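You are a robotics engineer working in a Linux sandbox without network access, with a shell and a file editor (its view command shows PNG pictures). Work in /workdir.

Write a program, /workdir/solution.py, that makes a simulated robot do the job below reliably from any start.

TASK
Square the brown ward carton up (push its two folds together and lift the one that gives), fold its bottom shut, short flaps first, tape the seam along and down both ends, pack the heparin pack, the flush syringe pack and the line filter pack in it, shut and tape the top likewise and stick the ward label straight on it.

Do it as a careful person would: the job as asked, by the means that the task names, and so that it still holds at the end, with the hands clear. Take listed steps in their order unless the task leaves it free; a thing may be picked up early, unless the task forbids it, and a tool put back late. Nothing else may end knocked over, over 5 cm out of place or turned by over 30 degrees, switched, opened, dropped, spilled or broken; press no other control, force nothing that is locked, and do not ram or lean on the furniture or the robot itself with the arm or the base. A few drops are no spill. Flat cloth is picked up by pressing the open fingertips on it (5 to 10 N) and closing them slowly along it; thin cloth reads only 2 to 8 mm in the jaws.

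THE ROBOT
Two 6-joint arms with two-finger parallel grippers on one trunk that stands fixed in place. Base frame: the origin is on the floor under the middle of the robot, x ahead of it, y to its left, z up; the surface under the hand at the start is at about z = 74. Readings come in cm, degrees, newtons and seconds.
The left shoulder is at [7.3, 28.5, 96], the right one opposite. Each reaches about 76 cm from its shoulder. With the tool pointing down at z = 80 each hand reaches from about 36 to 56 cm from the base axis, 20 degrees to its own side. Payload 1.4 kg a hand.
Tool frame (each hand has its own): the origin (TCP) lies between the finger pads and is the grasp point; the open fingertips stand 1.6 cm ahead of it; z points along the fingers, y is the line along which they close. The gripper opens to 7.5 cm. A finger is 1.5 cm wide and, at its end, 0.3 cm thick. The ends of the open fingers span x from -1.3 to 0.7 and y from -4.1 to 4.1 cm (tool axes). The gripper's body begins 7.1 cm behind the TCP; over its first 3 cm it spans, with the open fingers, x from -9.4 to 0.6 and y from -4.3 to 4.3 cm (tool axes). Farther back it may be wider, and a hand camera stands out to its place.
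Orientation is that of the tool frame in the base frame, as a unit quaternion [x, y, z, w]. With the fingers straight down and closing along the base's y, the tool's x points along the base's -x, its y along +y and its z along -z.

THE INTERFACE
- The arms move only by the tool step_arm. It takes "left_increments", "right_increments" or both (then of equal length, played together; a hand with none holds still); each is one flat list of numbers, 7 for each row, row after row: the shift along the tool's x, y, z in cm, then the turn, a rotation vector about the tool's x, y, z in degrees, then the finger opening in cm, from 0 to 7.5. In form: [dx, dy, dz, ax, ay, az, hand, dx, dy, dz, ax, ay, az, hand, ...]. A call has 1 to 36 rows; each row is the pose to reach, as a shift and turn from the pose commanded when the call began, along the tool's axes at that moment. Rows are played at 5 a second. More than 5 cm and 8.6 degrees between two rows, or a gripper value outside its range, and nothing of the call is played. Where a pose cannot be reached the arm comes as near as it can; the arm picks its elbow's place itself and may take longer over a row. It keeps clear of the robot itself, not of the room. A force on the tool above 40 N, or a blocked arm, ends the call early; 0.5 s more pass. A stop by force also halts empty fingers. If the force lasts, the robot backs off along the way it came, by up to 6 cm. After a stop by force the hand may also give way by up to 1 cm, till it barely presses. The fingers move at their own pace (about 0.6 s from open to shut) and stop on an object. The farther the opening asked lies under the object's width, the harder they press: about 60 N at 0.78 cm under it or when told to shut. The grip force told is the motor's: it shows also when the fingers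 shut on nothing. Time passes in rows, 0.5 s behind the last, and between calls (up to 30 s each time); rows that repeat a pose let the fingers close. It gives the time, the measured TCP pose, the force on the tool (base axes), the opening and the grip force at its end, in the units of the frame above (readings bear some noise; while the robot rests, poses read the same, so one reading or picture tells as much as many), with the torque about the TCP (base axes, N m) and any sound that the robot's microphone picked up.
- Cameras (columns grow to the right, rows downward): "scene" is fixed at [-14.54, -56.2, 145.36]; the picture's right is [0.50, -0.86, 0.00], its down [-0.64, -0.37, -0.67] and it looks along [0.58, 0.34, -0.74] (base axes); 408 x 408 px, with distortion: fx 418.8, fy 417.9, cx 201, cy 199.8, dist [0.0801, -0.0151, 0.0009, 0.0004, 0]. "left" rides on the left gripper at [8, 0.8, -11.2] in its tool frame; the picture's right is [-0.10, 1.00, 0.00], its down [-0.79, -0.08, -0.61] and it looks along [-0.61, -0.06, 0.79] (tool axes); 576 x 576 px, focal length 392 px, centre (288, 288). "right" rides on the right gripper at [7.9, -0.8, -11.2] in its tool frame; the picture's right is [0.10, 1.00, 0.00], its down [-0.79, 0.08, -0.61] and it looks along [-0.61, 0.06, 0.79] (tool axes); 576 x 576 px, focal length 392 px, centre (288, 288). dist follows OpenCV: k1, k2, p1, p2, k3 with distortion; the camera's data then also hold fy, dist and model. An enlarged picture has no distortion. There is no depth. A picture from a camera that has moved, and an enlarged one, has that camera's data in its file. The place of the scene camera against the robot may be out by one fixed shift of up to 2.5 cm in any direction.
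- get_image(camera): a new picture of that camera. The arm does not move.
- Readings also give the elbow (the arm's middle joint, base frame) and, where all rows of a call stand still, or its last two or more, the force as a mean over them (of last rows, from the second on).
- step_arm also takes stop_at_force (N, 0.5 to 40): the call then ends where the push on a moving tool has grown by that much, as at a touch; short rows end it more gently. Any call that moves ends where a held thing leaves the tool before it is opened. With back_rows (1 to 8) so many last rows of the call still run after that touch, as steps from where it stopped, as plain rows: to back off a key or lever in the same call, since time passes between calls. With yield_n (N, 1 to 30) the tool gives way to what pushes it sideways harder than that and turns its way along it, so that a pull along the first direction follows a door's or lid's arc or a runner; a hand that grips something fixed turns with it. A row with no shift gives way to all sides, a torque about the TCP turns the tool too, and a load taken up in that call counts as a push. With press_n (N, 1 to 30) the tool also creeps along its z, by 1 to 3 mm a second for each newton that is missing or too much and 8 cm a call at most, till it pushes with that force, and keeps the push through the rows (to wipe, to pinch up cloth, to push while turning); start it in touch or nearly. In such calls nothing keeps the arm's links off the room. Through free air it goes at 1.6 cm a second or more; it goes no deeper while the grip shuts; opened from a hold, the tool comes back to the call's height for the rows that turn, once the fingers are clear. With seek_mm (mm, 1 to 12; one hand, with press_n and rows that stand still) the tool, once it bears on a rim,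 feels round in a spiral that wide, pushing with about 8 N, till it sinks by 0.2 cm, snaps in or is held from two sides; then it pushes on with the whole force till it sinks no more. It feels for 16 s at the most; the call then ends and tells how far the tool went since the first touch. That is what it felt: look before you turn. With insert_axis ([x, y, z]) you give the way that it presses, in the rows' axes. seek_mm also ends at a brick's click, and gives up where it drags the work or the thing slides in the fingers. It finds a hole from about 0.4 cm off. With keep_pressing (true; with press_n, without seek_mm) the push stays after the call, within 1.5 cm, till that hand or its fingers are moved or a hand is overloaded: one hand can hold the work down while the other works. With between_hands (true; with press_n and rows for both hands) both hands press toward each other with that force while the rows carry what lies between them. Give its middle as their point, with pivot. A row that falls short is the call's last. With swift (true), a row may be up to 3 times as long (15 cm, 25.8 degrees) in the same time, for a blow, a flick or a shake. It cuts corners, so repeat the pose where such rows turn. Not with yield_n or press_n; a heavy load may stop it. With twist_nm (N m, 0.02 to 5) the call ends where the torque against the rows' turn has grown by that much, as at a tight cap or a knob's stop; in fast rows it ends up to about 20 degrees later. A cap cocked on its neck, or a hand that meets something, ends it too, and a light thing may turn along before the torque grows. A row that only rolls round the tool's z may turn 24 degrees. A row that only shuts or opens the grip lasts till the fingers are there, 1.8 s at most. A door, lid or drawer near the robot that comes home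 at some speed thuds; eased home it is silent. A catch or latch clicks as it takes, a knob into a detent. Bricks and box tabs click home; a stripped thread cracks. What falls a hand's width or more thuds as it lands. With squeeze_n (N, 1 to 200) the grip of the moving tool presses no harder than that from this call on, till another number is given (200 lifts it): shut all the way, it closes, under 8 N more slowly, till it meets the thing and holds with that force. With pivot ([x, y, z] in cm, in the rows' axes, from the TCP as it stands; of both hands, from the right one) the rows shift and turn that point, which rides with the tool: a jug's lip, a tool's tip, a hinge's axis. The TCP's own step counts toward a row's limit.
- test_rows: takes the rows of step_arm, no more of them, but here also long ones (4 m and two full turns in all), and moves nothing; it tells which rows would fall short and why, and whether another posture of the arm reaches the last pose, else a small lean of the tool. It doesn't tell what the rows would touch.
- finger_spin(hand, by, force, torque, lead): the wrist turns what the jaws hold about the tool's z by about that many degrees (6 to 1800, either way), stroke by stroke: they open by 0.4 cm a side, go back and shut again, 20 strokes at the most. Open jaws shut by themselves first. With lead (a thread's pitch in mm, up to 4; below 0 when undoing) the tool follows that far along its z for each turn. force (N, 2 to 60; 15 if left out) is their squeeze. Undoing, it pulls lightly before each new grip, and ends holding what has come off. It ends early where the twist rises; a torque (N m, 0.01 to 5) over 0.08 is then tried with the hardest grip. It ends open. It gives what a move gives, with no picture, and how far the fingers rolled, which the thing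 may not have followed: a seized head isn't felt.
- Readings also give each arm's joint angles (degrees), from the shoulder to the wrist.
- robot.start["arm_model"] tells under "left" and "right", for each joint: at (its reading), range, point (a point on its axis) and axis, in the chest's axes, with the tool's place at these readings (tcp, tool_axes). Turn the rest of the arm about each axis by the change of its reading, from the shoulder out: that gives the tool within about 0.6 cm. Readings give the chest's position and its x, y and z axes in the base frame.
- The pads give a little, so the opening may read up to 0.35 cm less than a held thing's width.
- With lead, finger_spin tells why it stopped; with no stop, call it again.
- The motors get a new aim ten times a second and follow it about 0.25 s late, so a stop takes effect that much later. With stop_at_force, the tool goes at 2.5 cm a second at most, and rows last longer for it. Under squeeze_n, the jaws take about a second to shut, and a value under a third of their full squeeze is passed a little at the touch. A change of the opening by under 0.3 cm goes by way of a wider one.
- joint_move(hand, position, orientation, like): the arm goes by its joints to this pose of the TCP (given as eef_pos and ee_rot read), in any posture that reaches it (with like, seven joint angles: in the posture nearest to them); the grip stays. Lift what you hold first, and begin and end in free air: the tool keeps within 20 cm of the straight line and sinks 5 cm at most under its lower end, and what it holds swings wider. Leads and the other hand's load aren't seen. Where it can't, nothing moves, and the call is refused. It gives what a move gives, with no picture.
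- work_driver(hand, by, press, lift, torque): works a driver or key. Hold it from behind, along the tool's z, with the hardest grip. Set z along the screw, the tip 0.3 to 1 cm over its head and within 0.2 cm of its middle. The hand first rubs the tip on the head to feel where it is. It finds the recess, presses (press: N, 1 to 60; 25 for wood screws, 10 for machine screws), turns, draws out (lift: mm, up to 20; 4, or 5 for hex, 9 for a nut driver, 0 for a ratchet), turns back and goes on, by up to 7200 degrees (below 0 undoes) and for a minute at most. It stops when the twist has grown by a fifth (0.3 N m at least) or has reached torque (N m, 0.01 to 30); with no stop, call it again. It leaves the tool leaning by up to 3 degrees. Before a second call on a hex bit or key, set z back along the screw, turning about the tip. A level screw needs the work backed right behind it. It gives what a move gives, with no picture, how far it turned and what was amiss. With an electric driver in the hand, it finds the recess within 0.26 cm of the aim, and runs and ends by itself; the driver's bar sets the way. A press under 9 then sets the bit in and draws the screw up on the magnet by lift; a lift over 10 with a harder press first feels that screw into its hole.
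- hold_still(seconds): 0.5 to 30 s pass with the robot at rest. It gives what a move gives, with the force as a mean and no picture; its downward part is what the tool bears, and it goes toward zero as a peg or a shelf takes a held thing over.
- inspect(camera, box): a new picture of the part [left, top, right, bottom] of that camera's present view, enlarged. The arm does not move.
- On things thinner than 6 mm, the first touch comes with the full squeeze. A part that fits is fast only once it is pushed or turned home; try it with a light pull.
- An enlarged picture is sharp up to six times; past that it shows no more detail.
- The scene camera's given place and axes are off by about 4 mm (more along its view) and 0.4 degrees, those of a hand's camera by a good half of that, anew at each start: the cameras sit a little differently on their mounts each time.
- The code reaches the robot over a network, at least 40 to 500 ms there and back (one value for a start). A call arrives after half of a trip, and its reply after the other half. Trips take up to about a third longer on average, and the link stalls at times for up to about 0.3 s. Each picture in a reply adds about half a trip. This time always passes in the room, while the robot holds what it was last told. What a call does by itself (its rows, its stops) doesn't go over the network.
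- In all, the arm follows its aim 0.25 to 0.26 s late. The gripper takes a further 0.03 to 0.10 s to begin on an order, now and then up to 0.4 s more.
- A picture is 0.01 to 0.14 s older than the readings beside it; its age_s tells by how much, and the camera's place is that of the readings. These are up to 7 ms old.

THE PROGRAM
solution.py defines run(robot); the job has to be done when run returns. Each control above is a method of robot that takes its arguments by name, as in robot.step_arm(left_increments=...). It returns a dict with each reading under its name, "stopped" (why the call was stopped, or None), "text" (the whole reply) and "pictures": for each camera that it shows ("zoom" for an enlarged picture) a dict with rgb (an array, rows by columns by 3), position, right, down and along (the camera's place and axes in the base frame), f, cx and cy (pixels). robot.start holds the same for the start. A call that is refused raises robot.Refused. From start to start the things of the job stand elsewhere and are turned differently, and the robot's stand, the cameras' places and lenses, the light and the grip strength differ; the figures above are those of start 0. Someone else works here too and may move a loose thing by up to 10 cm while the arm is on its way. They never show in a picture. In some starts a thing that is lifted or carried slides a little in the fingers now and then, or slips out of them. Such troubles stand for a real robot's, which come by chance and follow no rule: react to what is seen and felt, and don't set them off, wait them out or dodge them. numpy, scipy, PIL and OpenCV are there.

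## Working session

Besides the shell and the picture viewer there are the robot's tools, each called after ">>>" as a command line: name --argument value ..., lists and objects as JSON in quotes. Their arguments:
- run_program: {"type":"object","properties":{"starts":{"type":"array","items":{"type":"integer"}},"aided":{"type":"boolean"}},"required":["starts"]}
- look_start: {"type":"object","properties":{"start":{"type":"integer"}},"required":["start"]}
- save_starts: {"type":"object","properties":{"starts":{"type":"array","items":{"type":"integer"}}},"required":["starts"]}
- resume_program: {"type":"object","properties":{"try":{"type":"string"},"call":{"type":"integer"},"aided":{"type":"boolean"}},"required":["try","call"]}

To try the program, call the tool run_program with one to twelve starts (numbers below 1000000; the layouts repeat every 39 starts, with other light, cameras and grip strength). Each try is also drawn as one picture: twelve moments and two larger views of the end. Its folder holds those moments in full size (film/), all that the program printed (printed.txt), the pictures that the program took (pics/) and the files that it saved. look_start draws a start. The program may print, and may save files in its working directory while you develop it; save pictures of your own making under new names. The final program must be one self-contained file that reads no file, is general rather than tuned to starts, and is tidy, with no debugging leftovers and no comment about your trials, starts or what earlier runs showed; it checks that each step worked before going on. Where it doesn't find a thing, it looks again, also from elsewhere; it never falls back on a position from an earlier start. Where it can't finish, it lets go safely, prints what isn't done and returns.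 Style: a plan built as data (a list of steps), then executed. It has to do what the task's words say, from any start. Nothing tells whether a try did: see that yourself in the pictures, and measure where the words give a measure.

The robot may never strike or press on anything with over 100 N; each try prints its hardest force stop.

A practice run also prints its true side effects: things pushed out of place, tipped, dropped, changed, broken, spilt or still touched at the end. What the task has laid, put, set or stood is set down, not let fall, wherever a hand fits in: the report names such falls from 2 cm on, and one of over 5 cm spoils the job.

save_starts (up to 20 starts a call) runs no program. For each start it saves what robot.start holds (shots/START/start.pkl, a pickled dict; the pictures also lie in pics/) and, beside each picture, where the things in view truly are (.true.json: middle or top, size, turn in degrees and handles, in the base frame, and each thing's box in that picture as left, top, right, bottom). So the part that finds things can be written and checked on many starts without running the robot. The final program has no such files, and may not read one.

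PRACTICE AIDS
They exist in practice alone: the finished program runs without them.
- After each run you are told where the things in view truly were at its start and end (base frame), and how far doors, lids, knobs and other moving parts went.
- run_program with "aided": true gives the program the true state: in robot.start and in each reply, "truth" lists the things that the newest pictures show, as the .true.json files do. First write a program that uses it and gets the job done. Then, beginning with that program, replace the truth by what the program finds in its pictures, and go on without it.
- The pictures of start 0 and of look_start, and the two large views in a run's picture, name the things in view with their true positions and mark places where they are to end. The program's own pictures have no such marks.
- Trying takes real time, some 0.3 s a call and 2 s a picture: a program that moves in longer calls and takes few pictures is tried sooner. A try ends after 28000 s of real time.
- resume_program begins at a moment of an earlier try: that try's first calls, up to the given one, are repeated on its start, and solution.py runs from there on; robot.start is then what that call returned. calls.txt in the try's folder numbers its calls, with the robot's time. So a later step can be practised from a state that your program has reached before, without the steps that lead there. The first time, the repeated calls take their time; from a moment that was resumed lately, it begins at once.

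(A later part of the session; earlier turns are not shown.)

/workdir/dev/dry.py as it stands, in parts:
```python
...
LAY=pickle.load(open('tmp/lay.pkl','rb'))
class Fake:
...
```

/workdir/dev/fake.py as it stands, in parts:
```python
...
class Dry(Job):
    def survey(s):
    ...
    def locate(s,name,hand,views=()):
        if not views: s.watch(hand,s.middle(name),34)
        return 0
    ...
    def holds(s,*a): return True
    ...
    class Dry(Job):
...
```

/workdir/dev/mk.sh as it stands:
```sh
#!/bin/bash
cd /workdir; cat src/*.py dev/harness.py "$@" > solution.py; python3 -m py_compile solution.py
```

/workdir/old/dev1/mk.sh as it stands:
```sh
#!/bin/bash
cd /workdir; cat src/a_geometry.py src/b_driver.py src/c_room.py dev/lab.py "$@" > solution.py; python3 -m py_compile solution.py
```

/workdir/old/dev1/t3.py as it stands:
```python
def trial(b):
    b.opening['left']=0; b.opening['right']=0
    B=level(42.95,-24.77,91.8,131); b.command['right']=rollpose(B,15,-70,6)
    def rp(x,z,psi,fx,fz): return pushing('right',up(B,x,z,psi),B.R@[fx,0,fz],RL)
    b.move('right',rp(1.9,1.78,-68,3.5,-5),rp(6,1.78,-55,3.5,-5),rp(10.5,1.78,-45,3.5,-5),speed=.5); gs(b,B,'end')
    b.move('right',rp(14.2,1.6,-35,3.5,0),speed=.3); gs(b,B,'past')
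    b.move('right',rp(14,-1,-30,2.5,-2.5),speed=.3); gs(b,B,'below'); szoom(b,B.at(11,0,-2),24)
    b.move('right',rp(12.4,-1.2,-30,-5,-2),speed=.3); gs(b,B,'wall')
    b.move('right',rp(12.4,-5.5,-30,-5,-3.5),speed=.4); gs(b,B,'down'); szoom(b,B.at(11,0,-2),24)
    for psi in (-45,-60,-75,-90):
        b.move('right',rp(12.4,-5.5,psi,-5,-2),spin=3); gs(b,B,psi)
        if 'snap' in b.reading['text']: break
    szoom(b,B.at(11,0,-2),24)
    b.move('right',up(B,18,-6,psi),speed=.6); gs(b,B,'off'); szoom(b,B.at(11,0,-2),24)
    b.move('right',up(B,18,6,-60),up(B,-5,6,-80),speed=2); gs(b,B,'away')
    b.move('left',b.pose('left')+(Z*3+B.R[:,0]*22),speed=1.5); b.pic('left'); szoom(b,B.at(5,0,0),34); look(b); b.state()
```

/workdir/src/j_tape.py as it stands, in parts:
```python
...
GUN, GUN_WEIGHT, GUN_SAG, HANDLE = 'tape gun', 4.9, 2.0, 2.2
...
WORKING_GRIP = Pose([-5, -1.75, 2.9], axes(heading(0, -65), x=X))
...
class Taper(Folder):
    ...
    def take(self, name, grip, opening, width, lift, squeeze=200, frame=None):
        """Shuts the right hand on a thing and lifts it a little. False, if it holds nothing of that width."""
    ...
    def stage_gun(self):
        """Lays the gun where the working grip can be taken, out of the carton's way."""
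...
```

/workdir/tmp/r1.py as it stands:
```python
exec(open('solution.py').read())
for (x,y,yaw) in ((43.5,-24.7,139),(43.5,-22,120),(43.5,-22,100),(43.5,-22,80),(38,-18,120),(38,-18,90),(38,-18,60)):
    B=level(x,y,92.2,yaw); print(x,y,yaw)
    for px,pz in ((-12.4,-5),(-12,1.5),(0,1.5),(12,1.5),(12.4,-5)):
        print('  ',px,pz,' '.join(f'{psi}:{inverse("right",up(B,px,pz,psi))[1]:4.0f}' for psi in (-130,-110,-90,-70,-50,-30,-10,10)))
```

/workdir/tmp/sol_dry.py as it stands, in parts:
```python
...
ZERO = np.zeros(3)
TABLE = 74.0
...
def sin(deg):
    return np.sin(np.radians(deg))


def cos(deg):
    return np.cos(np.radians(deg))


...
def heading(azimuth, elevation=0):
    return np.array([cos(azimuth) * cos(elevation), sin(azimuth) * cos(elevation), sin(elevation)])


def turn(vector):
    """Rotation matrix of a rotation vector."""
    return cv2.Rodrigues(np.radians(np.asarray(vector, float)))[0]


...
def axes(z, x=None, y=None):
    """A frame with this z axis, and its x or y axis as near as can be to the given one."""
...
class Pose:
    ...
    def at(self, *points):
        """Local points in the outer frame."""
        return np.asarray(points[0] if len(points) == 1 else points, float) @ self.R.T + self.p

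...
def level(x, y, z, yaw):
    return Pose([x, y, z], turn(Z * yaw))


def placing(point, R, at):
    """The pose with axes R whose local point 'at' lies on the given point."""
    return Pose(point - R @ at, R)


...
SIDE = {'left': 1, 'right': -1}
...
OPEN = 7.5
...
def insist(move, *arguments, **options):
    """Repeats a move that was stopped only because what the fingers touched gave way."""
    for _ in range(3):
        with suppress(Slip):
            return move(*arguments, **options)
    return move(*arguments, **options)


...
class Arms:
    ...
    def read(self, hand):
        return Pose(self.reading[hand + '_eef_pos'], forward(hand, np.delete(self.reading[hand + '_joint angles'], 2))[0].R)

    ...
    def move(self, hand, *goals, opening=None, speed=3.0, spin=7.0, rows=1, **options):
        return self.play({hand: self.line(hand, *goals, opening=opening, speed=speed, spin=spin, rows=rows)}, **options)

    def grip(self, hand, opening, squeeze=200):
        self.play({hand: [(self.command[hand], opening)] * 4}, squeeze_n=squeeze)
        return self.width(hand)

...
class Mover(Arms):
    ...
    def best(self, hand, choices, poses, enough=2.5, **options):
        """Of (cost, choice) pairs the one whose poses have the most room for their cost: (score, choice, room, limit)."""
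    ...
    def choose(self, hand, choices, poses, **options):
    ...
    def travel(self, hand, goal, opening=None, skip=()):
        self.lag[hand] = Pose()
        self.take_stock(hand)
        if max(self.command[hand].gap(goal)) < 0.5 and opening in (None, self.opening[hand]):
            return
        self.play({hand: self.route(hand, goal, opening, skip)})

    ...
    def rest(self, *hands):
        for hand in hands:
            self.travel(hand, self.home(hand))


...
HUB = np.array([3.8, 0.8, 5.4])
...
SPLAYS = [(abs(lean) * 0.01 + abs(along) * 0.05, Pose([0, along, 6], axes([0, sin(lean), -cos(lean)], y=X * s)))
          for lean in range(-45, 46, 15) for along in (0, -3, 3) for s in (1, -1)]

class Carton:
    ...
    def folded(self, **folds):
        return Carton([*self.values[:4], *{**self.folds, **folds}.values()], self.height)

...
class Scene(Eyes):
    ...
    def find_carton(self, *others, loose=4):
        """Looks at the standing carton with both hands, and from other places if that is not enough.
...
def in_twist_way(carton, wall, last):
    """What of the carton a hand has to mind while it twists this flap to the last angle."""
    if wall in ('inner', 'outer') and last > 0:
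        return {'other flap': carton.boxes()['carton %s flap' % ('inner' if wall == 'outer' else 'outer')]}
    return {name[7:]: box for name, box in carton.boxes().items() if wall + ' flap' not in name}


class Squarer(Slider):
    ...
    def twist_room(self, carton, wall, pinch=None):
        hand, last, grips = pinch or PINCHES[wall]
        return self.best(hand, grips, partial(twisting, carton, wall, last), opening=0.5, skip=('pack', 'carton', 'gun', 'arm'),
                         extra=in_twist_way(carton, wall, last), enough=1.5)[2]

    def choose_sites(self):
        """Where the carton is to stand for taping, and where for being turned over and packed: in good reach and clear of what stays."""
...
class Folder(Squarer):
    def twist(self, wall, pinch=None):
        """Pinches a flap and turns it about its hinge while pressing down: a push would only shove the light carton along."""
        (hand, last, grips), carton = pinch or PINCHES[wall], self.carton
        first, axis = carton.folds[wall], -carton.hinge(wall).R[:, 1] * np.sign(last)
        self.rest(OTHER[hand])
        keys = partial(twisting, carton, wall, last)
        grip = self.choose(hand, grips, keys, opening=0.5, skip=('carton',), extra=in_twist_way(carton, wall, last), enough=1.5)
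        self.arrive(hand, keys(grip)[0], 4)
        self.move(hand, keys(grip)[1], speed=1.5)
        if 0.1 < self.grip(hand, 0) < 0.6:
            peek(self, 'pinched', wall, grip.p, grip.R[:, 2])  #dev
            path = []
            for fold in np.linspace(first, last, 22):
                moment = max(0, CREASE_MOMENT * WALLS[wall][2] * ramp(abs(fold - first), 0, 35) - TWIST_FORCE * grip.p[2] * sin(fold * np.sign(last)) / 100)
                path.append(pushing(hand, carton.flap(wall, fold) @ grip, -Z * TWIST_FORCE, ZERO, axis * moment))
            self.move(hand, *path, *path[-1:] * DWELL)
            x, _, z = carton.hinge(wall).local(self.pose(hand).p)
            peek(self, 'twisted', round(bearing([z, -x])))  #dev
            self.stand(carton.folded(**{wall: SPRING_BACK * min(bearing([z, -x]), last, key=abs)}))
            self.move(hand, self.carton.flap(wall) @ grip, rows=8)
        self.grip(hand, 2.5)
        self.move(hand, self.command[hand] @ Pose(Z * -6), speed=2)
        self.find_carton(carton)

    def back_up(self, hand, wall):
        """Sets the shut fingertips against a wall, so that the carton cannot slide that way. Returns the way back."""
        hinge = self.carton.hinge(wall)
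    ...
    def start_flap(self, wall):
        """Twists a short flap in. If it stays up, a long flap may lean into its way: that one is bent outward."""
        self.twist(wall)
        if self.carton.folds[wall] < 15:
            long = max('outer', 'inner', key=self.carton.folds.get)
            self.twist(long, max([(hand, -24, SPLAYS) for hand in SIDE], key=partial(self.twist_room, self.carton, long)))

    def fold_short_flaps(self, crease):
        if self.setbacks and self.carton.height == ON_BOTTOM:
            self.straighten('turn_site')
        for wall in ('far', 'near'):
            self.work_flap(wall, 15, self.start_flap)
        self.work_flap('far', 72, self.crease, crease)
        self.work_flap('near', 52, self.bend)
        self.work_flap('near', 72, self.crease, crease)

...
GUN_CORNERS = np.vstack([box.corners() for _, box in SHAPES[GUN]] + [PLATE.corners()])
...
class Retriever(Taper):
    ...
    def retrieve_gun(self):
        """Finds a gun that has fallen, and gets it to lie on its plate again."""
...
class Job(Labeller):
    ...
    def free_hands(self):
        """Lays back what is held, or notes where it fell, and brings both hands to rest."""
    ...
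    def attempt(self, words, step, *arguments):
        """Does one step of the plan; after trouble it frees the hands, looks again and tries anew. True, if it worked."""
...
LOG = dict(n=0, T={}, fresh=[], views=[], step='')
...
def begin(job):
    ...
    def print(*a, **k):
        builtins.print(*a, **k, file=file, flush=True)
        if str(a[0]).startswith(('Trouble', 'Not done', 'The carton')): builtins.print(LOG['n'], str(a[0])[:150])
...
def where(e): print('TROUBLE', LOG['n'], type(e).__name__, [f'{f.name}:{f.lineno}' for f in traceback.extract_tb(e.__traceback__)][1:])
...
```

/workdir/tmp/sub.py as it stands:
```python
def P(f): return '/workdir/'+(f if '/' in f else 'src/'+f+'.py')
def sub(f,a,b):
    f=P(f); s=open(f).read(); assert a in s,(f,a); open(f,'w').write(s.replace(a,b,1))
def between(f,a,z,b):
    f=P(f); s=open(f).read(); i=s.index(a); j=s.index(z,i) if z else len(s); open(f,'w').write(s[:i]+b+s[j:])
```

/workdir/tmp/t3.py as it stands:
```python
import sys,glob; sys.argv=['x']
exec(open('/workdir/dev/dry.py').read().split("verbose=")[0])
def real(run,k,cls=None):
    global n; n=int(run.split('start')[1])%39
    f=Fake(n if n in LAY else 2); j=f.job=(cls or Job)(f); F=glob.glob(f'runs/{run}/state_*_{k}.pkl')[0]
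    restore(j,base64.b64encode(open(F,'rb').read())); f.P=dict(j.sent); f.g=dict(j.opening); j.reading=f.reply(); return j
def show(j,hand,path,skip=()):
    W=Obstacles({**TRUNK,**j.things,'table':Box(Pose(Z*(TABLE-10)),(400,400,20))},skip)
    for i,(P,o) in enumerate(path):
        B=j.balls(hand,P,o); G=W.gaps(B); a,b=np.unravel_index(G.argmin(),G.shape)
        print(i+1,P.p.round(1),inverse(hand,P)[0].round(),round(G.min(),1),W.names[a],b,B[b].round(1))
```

```bash
cd /workdir && dev/mk.sh dev/r1.py && cat > tmp/q1.py <<'E'
exec(open('tmp/t3.py').read())
from functools import partial
for run in ['096_start60','096_start36','096_start50','096_start56','096_start74','096_start58']:
    try: j=real(run,12)
    except Exception as e: print(run,e); continue
    c=j.carton.folded(inner=3,outer=3,near=0,far=0)
    S2=[(abs(lean) * 0.01 + abs(along) * 0.05, Pose([0, along, 6], axes([0, sin(lean), -cos(lean)], y=X * s))) for lean in range(-60, 61, 15) for along in (0, -3, 3,-6,6) for s in (1, -1)]
    for wall in ('inner','outer'):
        out=[]
        for S in (SPLAYS,S2):
            for hand in SIDE:
                r=j.best(hand,S,partial(twisting,c,wall,-24),opening=0.5,skip=('pack','carton','gun','arm'),extra=in_twist_way(c,wall,-24),enough=1.5)
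                out.append((hand,round(float(r[2]),1),r[3],r[1] and (float(r[1].p[1]),r[1].R[:,2].round(1).tolist(),r[1].R[:,0].round(1).tolist())))
        print(run,c.values[:3].round(),wall,out)
E
OMP_NUM_THREADS=1 python3 tmp/q1.py; for r in runs/09[2346]_start*; do grep -B3 "^== 11 " $r/log.txt | grep -o "btf=[-0-9]*\|ftf=[-0-9]*" | tail -2 | tr '\n' ' '; echo -n "| "; done
```

```text
096_start60 [ 42. -24. 106.] inner [('left', 1.7, 'near flap', (0.0, [0.0, 0.7, -0.7], [0.0, -0.7, -0.7])), ('right', 2.2, 'reach', (0.0, [0.0, 0.0, -1.0], [-0.0, 1.0, 0.0])), ('left', 1.7, 'near flap', (0.0, [0.0, 0.7, -0.7], [0.0, -0.7, -0.7])), ('right', 2.2, 'reach', (0.0, [0.0, 0.0, -1.0], [-0.0, 1.0, 0.0]))]
096_start60 [ 42. -24. 106.] outer [('left', -7.2, 'reach', (3.0, [0.0, -0.5, -0.9], [0.0, -0.9, 0.5])), ('right', -5.7, 'reach', (-3.0, [0.0, -0.5, -0.9], [0.0, -0.9, 0.5])), ('left', 1.0, 'reach', (3.0, [0.0, -0.9, -0.5], [0.0, 0.5, -0.9])), ('right', -4.2, 'reach', (-6.0, [0.0, -0.9, -0.5], [0.0, -0.5, 0.9]))]
096_start36 [ 42. -23. 107.] inner [('left', 1.7, 'near flap', (0.0, [0.0, 0.7, -0.7], [0.0, -0.7, -0.7])), ('right', 2.2, 'reach', (0.0, [0.0, 0.0, -1.0], [-0.0, 1.0, 0.0])), ('left', 1.7, 'near flap', (0.0, [0.0, 0.7, -0.7], [0.0, -0.7, -0.7])), ('right', 2.2, 'reach', (0.0, [0.0, 0.0, -1.0], [-0.0, 1.0, 0.0]))]
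096_start36 [ 42. -23. 107.] outer [('left', -7.2, 'reach', (3.0, [0.0, -0.5, -0.9], [0.0, -0.9, 0.5])), ('right', -5.7, 'reach', (-3.0, [0.0, -0.5, -0.9], [0.0, -0.9, 0.5])), ('left', 2.3, 'reach', (3.0, [0.0, -0.9, -0.5], [0.0, 0.5, -0.9])), ('right', -4.6, 'reach', (-6.0, [0.0, -0.9, -0.5], [0.0, -0.5, 0.9]))]
096_start50 [ 42. -22. 108.] inner [('left', 1.7, 'near flap', (0.0, [0.0, 0.7, -0.7], [0.0, -0.7, -0.7])), ('right', 2.2, 'reach', (0.0, [0.0, 0.0, -1.0], [-0.0, 1.0, 0.0])), ('left', 1.7, 'near flap', (0.0, [0.0, 0.7, -0.7], [0.0, -0.7, -0.7])), ('right', 2.2, 'reach', (0.0, [0.0, 0.0, -1.0], [-0.0, 1.0, 0.0]))]
096_start50 [ 42. -22. 108.] outer [('left', -6.2, 'reach', (3.0, [0.0, -0.7, -0.7], [0.0, 0.7, -0.7])), ('right', -5.7, 'reach', (-3.0, [0.0, -0.5, -0.9], [0.0, -0.9, 0.5])), ('left', 2.4, 'near flap', (3.0, [0.0, -0.9, -0.5], [0.0, 0.5, -0.9])), ('right', -4.2, 'reach', (-6.0, [0.0, -0.9, -0.5], [0.0, -0.5, 0.9]))]
096_start56 [ 41. -16.  90.] inner [('left', 3.5, 'near flap', (0.0, [0.0, 0.5, -0.9], [0.0, -0.9, -0.5])), ('right', 2.0, 'reach', (0.0, [0.0, 0.0, -1.0], [-0.0, 1.0, 0.0])), ('left', 3.5, 'near flap', (0.0, [0.0, 0.5, -0.9], [0.0, -0.9, -0.5])), ('right', 2.0, 'reach', (0.0, [0.0, 0.0, -1.0], [-0.0, 1.0, 0.0]))]
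096_start56 [ 41. -16.  90.] outer [('left', -3.3, 'reach', (3.0, [0.0, -0.7, -0.7], [0.0, -0.7, 0.7])), ('right', -0.9, 'reach', (3.0, [0.0, 0.7, -0.7], [-0.0, 0.7, 0.7])), ('left', -1.5, 'reach', (6.0, [0.0, -0.9, -0.5], [0.0, 0.5, -0.9])), ('right', -0.0, 'reach', (6.0, [0.0, 0.9, -0.5], [0.0, -0.5, -0.9]))]
096_start74 [ 40. -24.  93.] inner [('left', 1.7, 'near flap', (0.0, [0.0, 0.7, -0.7], [0.0, -0.7, -0.7])), ('right', 2.3, 'reach', (0.0, [0.0, 0.0, -1.0], [-0.0, 1.0, 0.0])), ('left', 1.7, 'near flap', (0.0, [0.0, 0.7, -0.7], [0.0, -0.7, -0.7])), ('right', 2.3, 'reach', (0.0, [0.0, 0.0, -1.0], [-0.0, 1.0, 0.0]))]
096_start74 [ 40. -24.  93.] outer [('left', -6.2, 'reach', (3.0, [0.0, -0.7, -0.7], [0.0, -0.7, 0.7])), ('right', -4.0, 'reach', (3.0, [0.0, 0.7, -0.7], [-0.0, 0.7, 0.7])), ('left', -2.5, 'reach', (6.0, [0.0, -0.9, -0.5], [0.0, 0.5, -0.9])), ('right', -1.9, 'reach', (6.0, [0.0, 0.9, -0.5], [-0.0, 0.5, 0.9]))]
096_start58 [ 42. -23. 107.] inner [('left', 1.7, 'near flap', (0.0, [0.0, 0.7, -0.7], [0.0, -0.7, -0.7])), ('right', 2.2, 'reach', (0.0, [0.0, 0.0, -1.0], [-0.0, 1.0, 0.0])), ('left', 1.7, 'near flap', (0.0, [0.0, 0.7, -0.7], [0.0, -0.7, -0.7])), ('right', 2.2, 'reach', (0.0, [0.0, 0.0, -1.0], [-0.0, 1.0, 0.0]))]
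096_start58 [ 42. -23. 107.] outer [('left', -7.3, 'reach', (3.0, [0.0, -0.5, -0.9], [0.0, -0.9, 0.5])), ('right', -5.7, 'reach', (-3.0, [0.0, -0.5, -0.9], [0.0, -0.9, 0.5])), ('left', 2.2, 'reach', (3.0, [0.0, -0.9, -0.5], [0.0, 0.5, -0.9])), ('right', -4.0, 'reach', (-6.0, [0.0, -0.9, -0.5], [0.0, -0.5, 0.9]))]
| ftf=-1 | | | | | btf=3 ftf=-5 | | | btf=1 | | btf=1 ftf=-1 | | | | ftf=-1 | btf=-1 ftf=-1 | btf=-1 | | btf=-1 | btf=-1 | btf=-1 | | | | btf=-1 ftf=-1 | btf=-1 | | btf=-1 | | | | btf=-1 | btf=-1 | btf=-1 | | btf=-1 | btf=-1 | btf=-1 | btf=1 | | | | | btf=-1 | btf=5 ftf=-4 | btf=-1 ftf=1 | | 
```

```bash
cd /workdir && cat > tmp/e1.py <<'E'
from sub import *
sub('e_things',"for lean in range(-45, 46, 15) for along in (0, -3, 3)","for lean in range(-60, 61, 15) for along in (0, -3, 3)")
sub('i_fold','''        """Pinches a flap and turns it about its hinge while pressing down: a push would only shove the light carton along."""''',
'''        """Pinches a flap and turns it about its hinge while pressing the light carton down. False, if the fingers missed it."""''')
sub('i_fold','''        if 0.1 < self.grip(hand, 0) < 0.6:
''','''        pinched = 0.1 < self.grip(hand, 0) < 0.6
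        if pinched:
''')
sub('i_fold','''        self.find_carton(carton)

    def back_up''','''        self.find_carton(carton)
        return pinched

    def back_up''')
between('i_fold','''        self.twist(wall)
        if self.carton.folds[wall] < 15:''','''
    def fold_short_flaps''','''        if self.twist(wall) and self.carton.folds[wall] < 15:
            splays = [(long, (hand, -24, SPLAYS)) for long in ('inner', 'outer') for hand in ('right', 'left')]
            self.twist(*max(splays, key=lambda splay: (min(self.twist_room(self.carton, *splay), 0.8), self.carton.folds[splay[0]] > -7)))
''')
E
PYTHONPATH=tmp python3 tmp/e1.py; grep -l "gun has slipped\|left the tool" runs/0[89]*_start*/log.txt | while read f; do echo "== $f"; grep -A1 "^Trouble" $f | grep -A1 "slipped\|left the tool" | head -4 | cut -c1-230; done 2>/dev/null | grep -B1 -A1 "^Trouble"; ls dev; ls runs | tail -30; head -5 runs/096_start36/calls.txt | cut -c1-300
```

```text
== runs/092_start5/log.txt
Trouble while trying to tape the bottom: stopped in row 29 (right hand): the held thing left the tool; the commanded pose is now the measured one
TROUBLE 265 Slip ['tape:1972', 'run_gun:1945', 'lay:1771', 'travel:589', 'play:376']
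== runs/093_start13/log.txt
Trouble while trying to tape the bottom: stopped in row 8 (right hand): the held thing left the tool; the commanded pose is now the measured one
TROUBLE 248 Slip ['tape:2009', 'fetch_gun:1908', 'travel:593', 'play:376']
--
== runs/094_start26/log.txt
Trouble while trying to pack the line filter pack: stopped in row 8 (right hand): the held thing left the tool; the commanded pose is now the measured one
TROUBLE 422 Slip ['pack:2237', 'arrive:599', 'travel:596', 'play:377']
== runs/094_start27/log.txt
Trouble while trying to tape the bottom: stopped in row 3 (right hand): the held thing left the tool; the commanded pose is now the measured one
TROUBLE 370 Slip ['tape:2042', 'run_gun:2001', 'shut_flaps:1955', 'arrive:599', 'travel:596', 'play:377']
== runs/094_start31/log.txt
Trouble while trying to tape the bottom: stopped in row 10 (right hand): the held thing left the tool; the commanded pose is now the measured one
TROUBLE 227 Slip ['tape:2042', 'run_gun:2000', 'travel:596', 'play:377']
== runs/094_start32/log.txt
Trouble while trying to tape the bottom: stopped in row 25 (right hand): the held thing left the tool; the commanded pose is now the measured one
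TROUBLE 274 Slip ['tape:2041', 'fetch_gun:1940', 'travel:596', 'play:377']
== runs/094_start35/log.txt
Trouble while trying to tape the bottom: the tape gun has slipped from the fingers
TROUBLE 282 Slip ['tape:2042', 'run_gun:2005', 'roll:1980', 'roll_to:1969', 'keep_hold:1812']
dry.py
fake.py
harness.py
mk.sh
p1.py
r1.py
r2.py
resume.sh
roll.py
tr.sh
v3.py
v4.py
x1.py
x2.py
093_start19
093_start20
093_start21
093_start23
094_start24
094_start25
094_start26
094_start27
094_start28
094_start29
094_start30
094_start31
094_start32
094_start33
094_start34
094_start35
095_start27
096_start36
096_start37
096_start38
096_start50
096_start52
096_start55
096_start56
096_start57
096_start58
096_start60
096_start62
096_start74
097_start60
1 4.0 s step_arm
2 4.3 s get_image
3 7.9 s step_arm
4 8.2 s get_image
5 10.2 s step_arm
```

```bash
cd /workdir && cat tmp/t7.py; python3 tmp/t7.py 092_start5 093_start13 094_start27 094_start31 094_start32 094_start35 095_start27 | cut -c1-700; grep -h "fallen\|righting" runs/095_start27/log.txt | cut -c1-200; cat dev/x2.py | head -40
```

```text
import pickle,sys
for r in sys.argv[1:]:
    D=pickle.load(open(f'runs/{r}/views.pkl','rb')); last=None
    print('==',r)
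    for d in D:
        g=d['T'].get('red tape gun')
        if g and 'red tape gun' in d['fresh']:
            k=(g['centre'],g['yaw'],g['tilt'],g.get('foot_top_z'))
            if k!=last: print(d['n'],d['step'],d['hand'],k)
            last=k
== 092_start5
2 survey right ([16.7, -63.1, 76.9], -47.0, 0, [74.0, 79.8])
82 stage_gun right ([14.3, -59.1, 76.9], -27.0, 0, [74.0, 79.8])
220 tape left ([41.4, -25.4, 116.3], -54.0, 90, [99.7, 132.8])
273 tape right ([40.8, -69.2, 76.7], 57.0, 176, [72.7, 80.8])
== 093_start13
2 survey right ([18.3, -40.9, 76.9], -43.0, 0, [74.0, 79.8])
108 stage_gun right ([23.4, -47.7, 76.9], -43.0, 0, [74.0, 79.8])
120 stage_gun right ([34.0, -42.7, 76.9], 47.0, 0, [74.0, 79.8])
252 tape left ([34.4, -47.6, 76.9], 54.0, 0, [74.0, 79.8])
278 tape left ([38.5, -19.5, 116.8], -58.0, 91, [100.2, 133.3])
332 tape left ([33.1, -43.7, 76.9], 47.0, 0, [74.0, 79.8])
359 turn_over left ([33.1, -43.8, 76.9], 47.0, 0, [74.0, 79.8])
== 094_start27
2 survey right ([22.2, -58.8, 76.9], -48.0, 0, [74.0, 79.8])
132 stage_gun right ([22.1, -54.8, 76.9], -18.0, 0, [74.0, 79.8])
368 tape left ([43.9, -25.8, 116.7], -51.0, 91, [100.1, 133.3])
378 tape right ([58.5, -52.6, 76.7], -149.0, 176, [72.7, 80.8])
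== 094_start31
2 survey right ([9.5, -59.2, 76.9], -35.0, 0, [74.0, 79.8])
226 tape left ([41.6, -26.6, 116.0], -57.0, 90, [99.4, 132.5])
235 tape right ([57.3, -49.6, 82.1], 144.0, 90, [68.7, 95.6])
== 094_start32
2 survey right ([13.1, -62.7, 76.9], -35.0, 0, [74.0, 79.8])
144 stage_gun right ([12.7, -60.6, 76.9], -35.0, 0, [74.0, 79.8])
277 tape left ([46.5, -61.0, 76.9], 62.0, 0, [74.0, 79.8])
302 tape right ([43.3, -58.5, 76.9], 65.0, 0, [74.0, 79.8])
314 tape right ([29.4, -58.5, 76.9], 5.0, 0, [74.0, 79.8])
323 tape left ([42.2, -25.5, 116.1], -53.0, 90, [99.5, 132.6])
375 tape left ([29.1, -58.2, 76.9], 5.0, 0, [74.0, 79.8])
731 tape left ([43.6, -24.2, 107.8], -59.0, 88, [91.2, 124.4])
782 tape left ([29.4, -58.0, 76.9], 5.0, 0, [74.0, 79.8])
867 return_gun right ([13.4, -62.6, 76.9], -35.0, 0, [74.0, 79.8])
== 094_start35
2 survey right ([2.6, -54.6, 76.9], -27.0, 0, [74.0, 79.8])
117 stage_gun right ([4.7, -56.8, 76.9], -27.0, 0, [74.0, 79.8])
255 tape left ([42.6, -21.5, 116.2], -51.0, 90, [99.6, 132.7])
293 tape left ([49.4, -21.5, 78.9], 171.0, 90, [67.6, 90.3])
== 095_start27
374  left ([47.7, -50.6, 76.7], 161.0, 176, [72.7, 80.8])
397 tape left ([48.4, -51.5, 76.8], 158.0, 178, [73.3, 80.3])
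420 tape right ([37.3, -45.1, 76.7], 159.0, 176, [72.7, 80.8])
472 tape left ([37.4, -45.5, 76.7], 156.0, 176, [72.7, 80.8])
492 tape left ([41.7, -47.0, 76.9], 157.0, 180, [73.9, 79.9])
505 tape right ([41.8, -47.1, 76.7], 157.0, 176, [72.7, 80.8])
513 tape right ([40.3, -47.2, 76.7], 156.0, 176, [72.7, 80.8])
529 tape right ([38.8, -48.3, 76.7], 156.0, 176, [72.7, 80.8])
   fallen right [ 46.4 -19.2 169.  -30.   99. ] 148 0.99 {'name': 'red tape gun', 'centre': [47.7, -50.6, 76.7], 'size': [30.7, 12.5, 5.8], 'yaw': 161.0, 'tilt': 176, 'foot_top_z': [72.7, 80.8], 'hand
   fallen right [ 43.1 -49.6 161.   -3.  180. ] 185 0.69 {'name': 'red tape gun', 'centre': [47.7, -50.6, 76.7], 'size': [30.7, 12.5, 5.8], 'yaw': 161.0, 'tilt': 176, 'foot_top_z': [72.7, 80.8], 'hand
   fallen right [ 43.2 -49.2 161.   -3.  180. ] 415 0.7 {'name': 'red tape gun', 'centre': [47.7, -50.6, 76.7], 'size': [30.7, 12.5, 5.8], 'yaw': 161.0, 'tilt': 176, 'foot_top_z': [72.7, 80.8], 'handl
   fallen right [ 42.6 -49.  161.   -6.  186. ] 811 0.76 {'name': 'red tape gun', 'centre': [47.7, -50.6, 76.7], 'size': [30.7, 12.5, 5.8], 'yaw': 161.0, 'tilt': 176, 'foot_top_z': [72.7, 80.8], 'hand
   fallen right [ 44.  -50.1 159.   -2.  180. ] 248 0.76 {'name': 'red tape gun', 'centre': [48.4, -51.5, 76.8], 'size': [30.7, 12.5, 5.8], 'yaw': 158.0, 'tilt': 178, 'foot_top_z': [73.3, 80.3], 'hand
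   fallen right [ 43.6 -49.8 157.   -4.5 181.5] 502 0.75 {'name': 'red tape gun', 'centre': [48.4, -51.5, 76.8], 'size': [30.7, 12.5, 5.8], 'yaw': 158.0, 'tilt': 178, 'foot_top_z': [73.3, 80.3], 'hand
   fallen right [ 43.4 -50.  157.   -4.5 186. ] 794 0.77 {'name': 'red tape gun', 'centre': [48.4, -51.5, 76.8], 'size': [30.7, 12.5, 5.8], 'yaw': 158.0, 'tilt': 178, 'foot_top_z': [73.3, 80.3], 'hand
   touch 0.2 -0.22 0   touch 0.5 0.06 0   touch 0.8 0.38 1   touch 1.1 0.65 0   touch 1.4 1.01 0   touch 1.7 1.29 0   touch 2.0 1.4 7   fallen right [ 68.4 -13.1 238.   10.  265.5] 65 1.0 {'name': 're
   fallen right [ 78.4 -12.2 225.  -10.  186. ] 92 0.88 {'name': 'red tape gun', 'centre': [37.3, -45.1, 76.7], 'size': [30.7, 12.5, 5.8], 'yaw': 159.0, 'tilt': 176, 'foot_top_z': [72.7, 80.8], 'handl
   fallen right [  56.8 -106.   135.     0.   270. ] 0 0.5 {'name': 'red tape gun', 'centre': [37.3, -45.1, 76.7], 'size': [30.7, 12.5, 5.8], 'yaw': 159.0, 'tilt': 176, 'foot_top_z': [72.7, 80.8], 'ha
   fallen right [ 56.7 -77.8 -30.    0.   -3. ] 2 1.0 {'name': 'red tape gun', 'centre': [37.3, -45.1, 76.7], 'size': [30.7, 12.5, 5.8], 'yaw': 159.0, 'tilt': 176, 'foot_top_z': [72.7, 80.8], 'handles
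   fallen right [122.7 -41.5 -15.    0.  270. ] 0 0.5 {'name': 'red tape gun', 'centre': [37.3, -45.1, 76.7], 'size': [30.7, 12.5, 5.8], 'yaw': 159.0, 'tilt': 176, 'foot_top_z': [72.7, 80.8], 'handles
   fallen left [ 32.8 -39.8 167.   10.  180. ] 72 0.96 {'name': 'red tape gun', 'centre': [37.3, -45.1, 76.7], 'size': [30.7, 12.5, 5.8], 'yaw': 159.0, 'tilt': 176, 'foot_top_z': [72.7, 80.8], 'handle
   fallen left [ 32.5 -43.7 164.   -3.5 174. ] 543 0.8 {'name': 'red tape gun', 'centre': [37.3, -45.1, 76.7], 'size': [30.7, 12.5, 5.8], 'yaw': 159.0, 'tilt': 176, 'foot_top_z': [72.7, 80.8], 'handle
   fallen left [ 35.3 -24.3 -60.  -29.  261. ] 951 1.0 {'name': 'red tape gun', 'centre': [37.3, -45.1, 76.7], 'size': [30.7, 12.5, 5.8], 'yaw': 159.0, 'tilt': 176, 'foot_top_z': [72.7, 80.8], 'handle
   fallen right [ 30.5 -42.7 160.  -10.  183. ] 183 0.7 {'name': 'red tape gun', 'centre': [37.3, -45.1, 76.7], 'size': [30.7, 12.5, 5.8], 'yaw': 159.0, 'tilt': 176, 'foot_top_z': [72.7, 80.8], 'handl
   fallen right [ 23.4 -37.8 218.   12.  264. ] 299 0.72 {'name': 'red tape gun', 'centre': [37.3, -45.1, 76.7], 'size': [30.7, 12.5, 5.8], 'yaw': 159.0, 'tilt': 176, 'foot_top_z': [72.7, 80.8], 'hand
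   fallen right [ 32.1 -43.2 161.   -5.  177. ] 553 0.71 {'name': 'red tape gun', 'centre': [37.3, -45.1, 76.7], 'size': [30.7, 12.5, 5.8], 'yaw': 159.0, 'tilt': 176, 'foot_top_z': [72.7, 80.8], 'hand
   fallen right [ 30.8 -43.  156.  -10.  178.5] 210 0.7 {'name': 'red tape gun', 'centre': [37.4, -45.5, 76.7], 'size': [30.7, 12.5, 5.8], 'yaw': 156.0, 'tilt': 176, 'foot_top_z': [72.7, 80.8], 'handl
   fallen right [ 30.9 -43.5 156.  -10.  184.5] 484 0.72 {'name': 'red tape gun', 'centre': [37.4, -45.5, 76.7], 'size': [30.7, 12.5, 5.8], 'yaw': 156.0, 'tilt': 176, 'foot_top_z': [72.7, 80.8], 'hand
   fallen right [ 32.9 -44.  159.    0.  183. ] 651 0.72 {'name': 'red tape gun', 'centre': [37.4, -45.5, 76.7], 'size': [30.7, 12.5, 5.8], 'yaw': 156.0, 'tilt': 176, 'foot_top_z': [72.7, 80.8], 'hand
   fallen right [ 36.8 -45.3 157.   -5.  181.5] 243 0.71 {'name': 'red tape gun', 'centre': [41.7, -47.0, 76.9], 'size': [30.7, 12.5, 5.8], 'yaw': 157.0, 'tilt': 180, 'foot_top_z': [73.9, 79.9], 'hand
   fallen right [ 37.  -45.6 157.   -3.  181.5] 415 0.69 {'name': 'red tape gun', 'centre': [41.7, -47.0, 76.9], 'size': [30.7, 12.5, 5.8], 'yaw': 157.0, 'tilt': 180, 'foot_top_z': [73.9, 79.9], 'hand
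   fallen right [ 36.7 -45.4 156.   -6.  189. ] 601 0.72 {'name': 'red tape gun', 'centre': [41.7, -47.0, 76.9], 'size': [30.7, 12.5, 5.8], 'yaw': 157.0, 'tilt': 180, 'foot_top_z': [73.9, 79.9], 'hand
   fallen right [ 34.8 -45.5 156.  -10.  193.5] 242 0.77 {'name': 'red tape gun', 'centre': [40.3, -47.2, 76.7], 'size': [30.7, 12.5, 5.8], 'yaw': 156.0, 'tilt': 176, 'foot_top_z': [72.7, 80.8], 'hand
   fallen right [ 35.3 -45.6 157.   -6.  183. ] 455 0.72 {'name': 'red tape gun', 'centre': [40.3, -47.2, 76.7], 'size': [30.7, 12.5, 5.8], 'yaw': 156.0, 'tilt': 176, 'foot_top_z': [72.7, 80.8], 'hand
   fallen right [ 34.5 -45.4 156.  -10.  192. ] 632 0.72 {'name': 'red tape gun', 'centre': [40.3, -47.2, 76.7], 'size': [30.7, 12.5, 5.8], 'yaw': 156.0, 'tilt': 176, 'foot_top_z': [72.7, 80.8], 'hand
   fallen right [ 33.8 -46.8 157.   -6.  186. ] 259 0.77 {'name': 'red tape gun', 'centre': [38.8, -48.3, 76.7], 'size': [30.7, 12.5, 5.8], 'yaw': 156.0, 'tilt': 176, 'foot_top_z': [72.7, 80.8], 'hand
   fallen right [ 33.7 -46.4 157.   -6.  177. ] 470 0.71 {'name': 'red tape gun', 'centre': [38.8, -48.3, 76.7], 'size': [30.7, 12.5, 5.8], 'yaw': 156.0, 'tilt': 176, 'foot_top_z': [72.7, 80.8], 'hand
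   fallen right [ 33.9 -46.6 157.   -6.  183. ] 710 0.74 {'name': 'red tape gun', 'centre': [38.8, -48.3, 76.7], 'size': [30.7, 12.5, 5.8], 'yaw': 156.0, 'tilt': 176, 'foot_top_z': [72.7, 80.8], 'hand
def one(j,hand,n,top,az,pitch,roll,op,force,way,tn=None):
    tn=tn or n; c=np.array(LOG['T'][tn]['centre'])
    P=placing(top,pointing(radial(hand,top)+az,pitch,roll),TIP)
    if inverse(hand,P+Z*4)[1]<3: print(pitch,'out'); return
    j.arrive(hand,P+Z*4,op); j.move(hand,P+Z*1.8); j.settle(hand,tries=1)
    import io,contextlib
    with contextlib.redirect_stdout(io.StringIO()): sink=j.touch(hand,P+Z*.8,-Z)-.8
    j.move(hand,*[pushing(hand,P-Z*sink+way*.8*k,(way*.35*(k>0)-Z)*force) for k in range(4)],speed=1.2,rows=2)
    j.move(hand,P+Z*4+way*2); j.locate(n,hand,j.look(hand)); print(n[:4],az,pitch,roll,op,force,way[:2],'sink',round(sink,1),'moved',(np.array(LOG['T'][tn]['centre'])-c)[:2])
def tests(j):
    n='heparin pack'; j.rest('left'); s=1
    for az,pitch,roll,op in ((0,44,0,0),(0,46,0,0),(0,48,0,0),(0,50,0,0),(0,46,90,0),(0,48,90,0),(0,46,45,0),(0,48,45,0)):
        one(j,'right',n,j.middle(n)+Z*.7,az,pitch,roll,op,7,-X*s)
        s=1 if j.places[n][0]>59 else -1
    n='line filter pack'; j.shift_until(n,lambda f,slack: f.p[0]<69-slack); print(check(j,n))
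def run(robot): drive(Job(robot),[('survey',),(tests,)])
```

```bash
cd /workdir && cat > dev/x3.py <<'E'
def gun_truth(j, tag):
    g = LOG['T'].get('red tape gun', {}); builtins.print(tag, LOG['n'], g.get('centre'), g.get('yaw'), g.get('tilt'))
def test_drop(j):
    j.choose_sites(); j.stage_gun(); j.rest('left'); j.locate(GUN, 'right')
    assert j.take(GUN, WORKING_GRIP, 4.5, HANDLE, Z * 4)
    rng = np.random.default_rng(int(abs(j.gun_home[0]) * 1000)); kind = rng.choice(['over', 'over', 'edge'])
    spots = [(rng.random(), (x, y, yaw)) for x in (40, 46, 52, 58) for y in (-44, -50, -56, -62) for yaw in range(0, 360, 30)]
    def pose(c):
        tilt, lean, z = (50, -35, 4) if kind == 'over' else (22, 0, 4)
        R = turn(X * lean) @ np.column_stack([heading(180, -tilt), heading(180, 90 - tilt), Y])
        G = level(c[0], c[1], TABLE, c[2]) @ placing(ZERO, R, HUB - Z * 2.5)
        return (G + Z * (TABLE + z - G.at(GUN_CORNERS)[:, 2].min())) @ j.hold
    c = j.choose('right', spots, lambda c: [pose(c), pose(c) + Z * 4], enough=1)
    j.travel('right', pose(c) + Z * 4); j.move('right', pose(c) - Z, speed=1)
    insist(j.grip, 'right', OPEN); builtins.print(kind, c)
    j.free_hands()
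Job.test_drop = test_drop
def run(robot):
    j = Job(robot); begin(j)
    j.attempt('survey', 'survey')
    try: j.test_drop()
    except Exception as e:
        where(e); builtins.print('no drop', e)
        if not j.held or j.holds(): return
        j.free_hands()
    LOG['step'] = 'retrieve'
    _r = Retriever.right_gun
    def right_gun(self, lie, grip, end, roll):
        gun_truth(self, f' right {roll}'); _r(self, lie, grip, end, roll)
    Retriever.right_gun = right_gun
    for k in range(2):
        try: j.retrieve_gun(); gun_truth(j, 'OK'); return
        except Exception as e:
            where(e); builtins.print(LOG['n'], 'failed', str(e)[:100]); j.setbacks += 1; j.free_hands()
E
dev/mk.sh dev/x3.py; cat > tmp/q2.py <<'E'
exec(open('tmp/t3.py').read())
exec(open('dev/fake.py').read())
for n in (2,4,7,23,26,29):
    f=Fake(n); j=f.job=Dry(f); j.truth=LAY[n]; j.survey()
    try: j.test_drop(); print(n, j.dropped, j.held)
    except Trouble as e: print(n,e)
E
OMP_NUM_THREADS=1 timeout 300 python3 tmp/q2.py 2>&1 | grep -v "^   " | tail -20
```

```text
2 no room for the right hand (reach)
4 no room for the right hand (reach)
7 no room for the right hand (leaflet)
edge (40, -44, 60)
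23 None None
26 no room for the right hand (leaflet)
29 no room for the right hand (leaflet)
```

```bash
cd /workdir && cat > tmp/e1.py <<'E'
from sub import *
sub('dev/x3.py',"spots = [(rng.random(), (x, y, yaw)) for x in (40, 46, 52, 58) for y in (-44, -50, -56, -62) for yaw in range(0, 360, 30)]",
"spots = [(rng.random() + .05 * abs(x - 46), (x, y, yaw, *t)) for x in (34, 40, 46, 52) for y in (-38, -44, -50, -56, -62) for yaw in range(0, 360, 30) for t in (((30, -35), (50, -40), (10, -40)) if kind == 'over' else ((22, 0), (10, 0)))]")
sub('dev/x3.py',"tilt, lean, z = (50, -35, 4) if kind == 'over' else (22, 0, 4)","tilt, lean, z = *c[3:], 5")
E
PYTHONPATH=tmp python3 tmp/e1.py; dev/mk.sh dev/x3.py; OMP_NUM_THREADS=1 timeout 300 python3 tmp/q2.py 2>&1 | grep -v "^   " | tail -20
```

```text
2 no room for the right hand (reach)
4 no room for the right hand (reach)
7 no room for the right hand (reach)
23 no free way for the right hand (reach)
26 no room for the right hand (leaflet)
29 no room for the right hand (reach)
```

```bash
cd /workdir && cat > tmp/e1.py <<'E'
from sub import *
sub('dev/x3.py',"(((30, -35), (50, -40), (10, -40)) if kind == 'over' else ((22, 0), (10, 0)))","(((55, -14, 2), (70, -14, 2), (80, -12, 2)) if kind == 'over' else ((25, 0, 6), (35, 0, 8), (35, 0, 12)))")
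sub('dev/x3.py',"tilt, lean, z = *c[3:], 5","tilt, lean, z = c[3:]")
sub('dev/x3.py',"for x in (34, 40, 46, 52)","for x in (40, 46, 52, 58)")
sub('dev/x3.py',"abs(x - 46)","abs(x - 50)")
sub('dev/x3.py',"builtins.print(kind, c)\n","builtins.print(kind, c)\n    with suppress(Trouble): insist(j.move, 'right', j.command['right'] @ Pose(Z * -5) + Z * 12, speed=1.5)\n    j.held_width = 99\n")
E
PYTHONPATH=tmp python3 tmp/e1.py; dev/mk.sh dev/x3.py; OMP_NUM_THREADS=1 timeout 300 python3 tmp/q2.py 2>&1 | grep -v "^   " | tail -20
```

```text
over (52, -38, 90, 55, -14, 2)
2 None None
over (46, -38, 150, 70, -14, 2)
4 None None
over (52, -38, 150, 70, -14, 2)
7 the right hand does not reach that far
edge (52, -38, 120, 35, 0, 12)
23 None None
over (52, -44, 120, 70, -14, 2)
26 None None
over (52, -44, 60, 70, -14, 2)
29 None None
```

```bash
cd /workdir && sed -i 's/abs(x - 50)/abs(x - 50) + .08 * abs(y + 52)/' dev/x3.py && dev/mk.sh dev/x3.py
```

```text
(no output)
```

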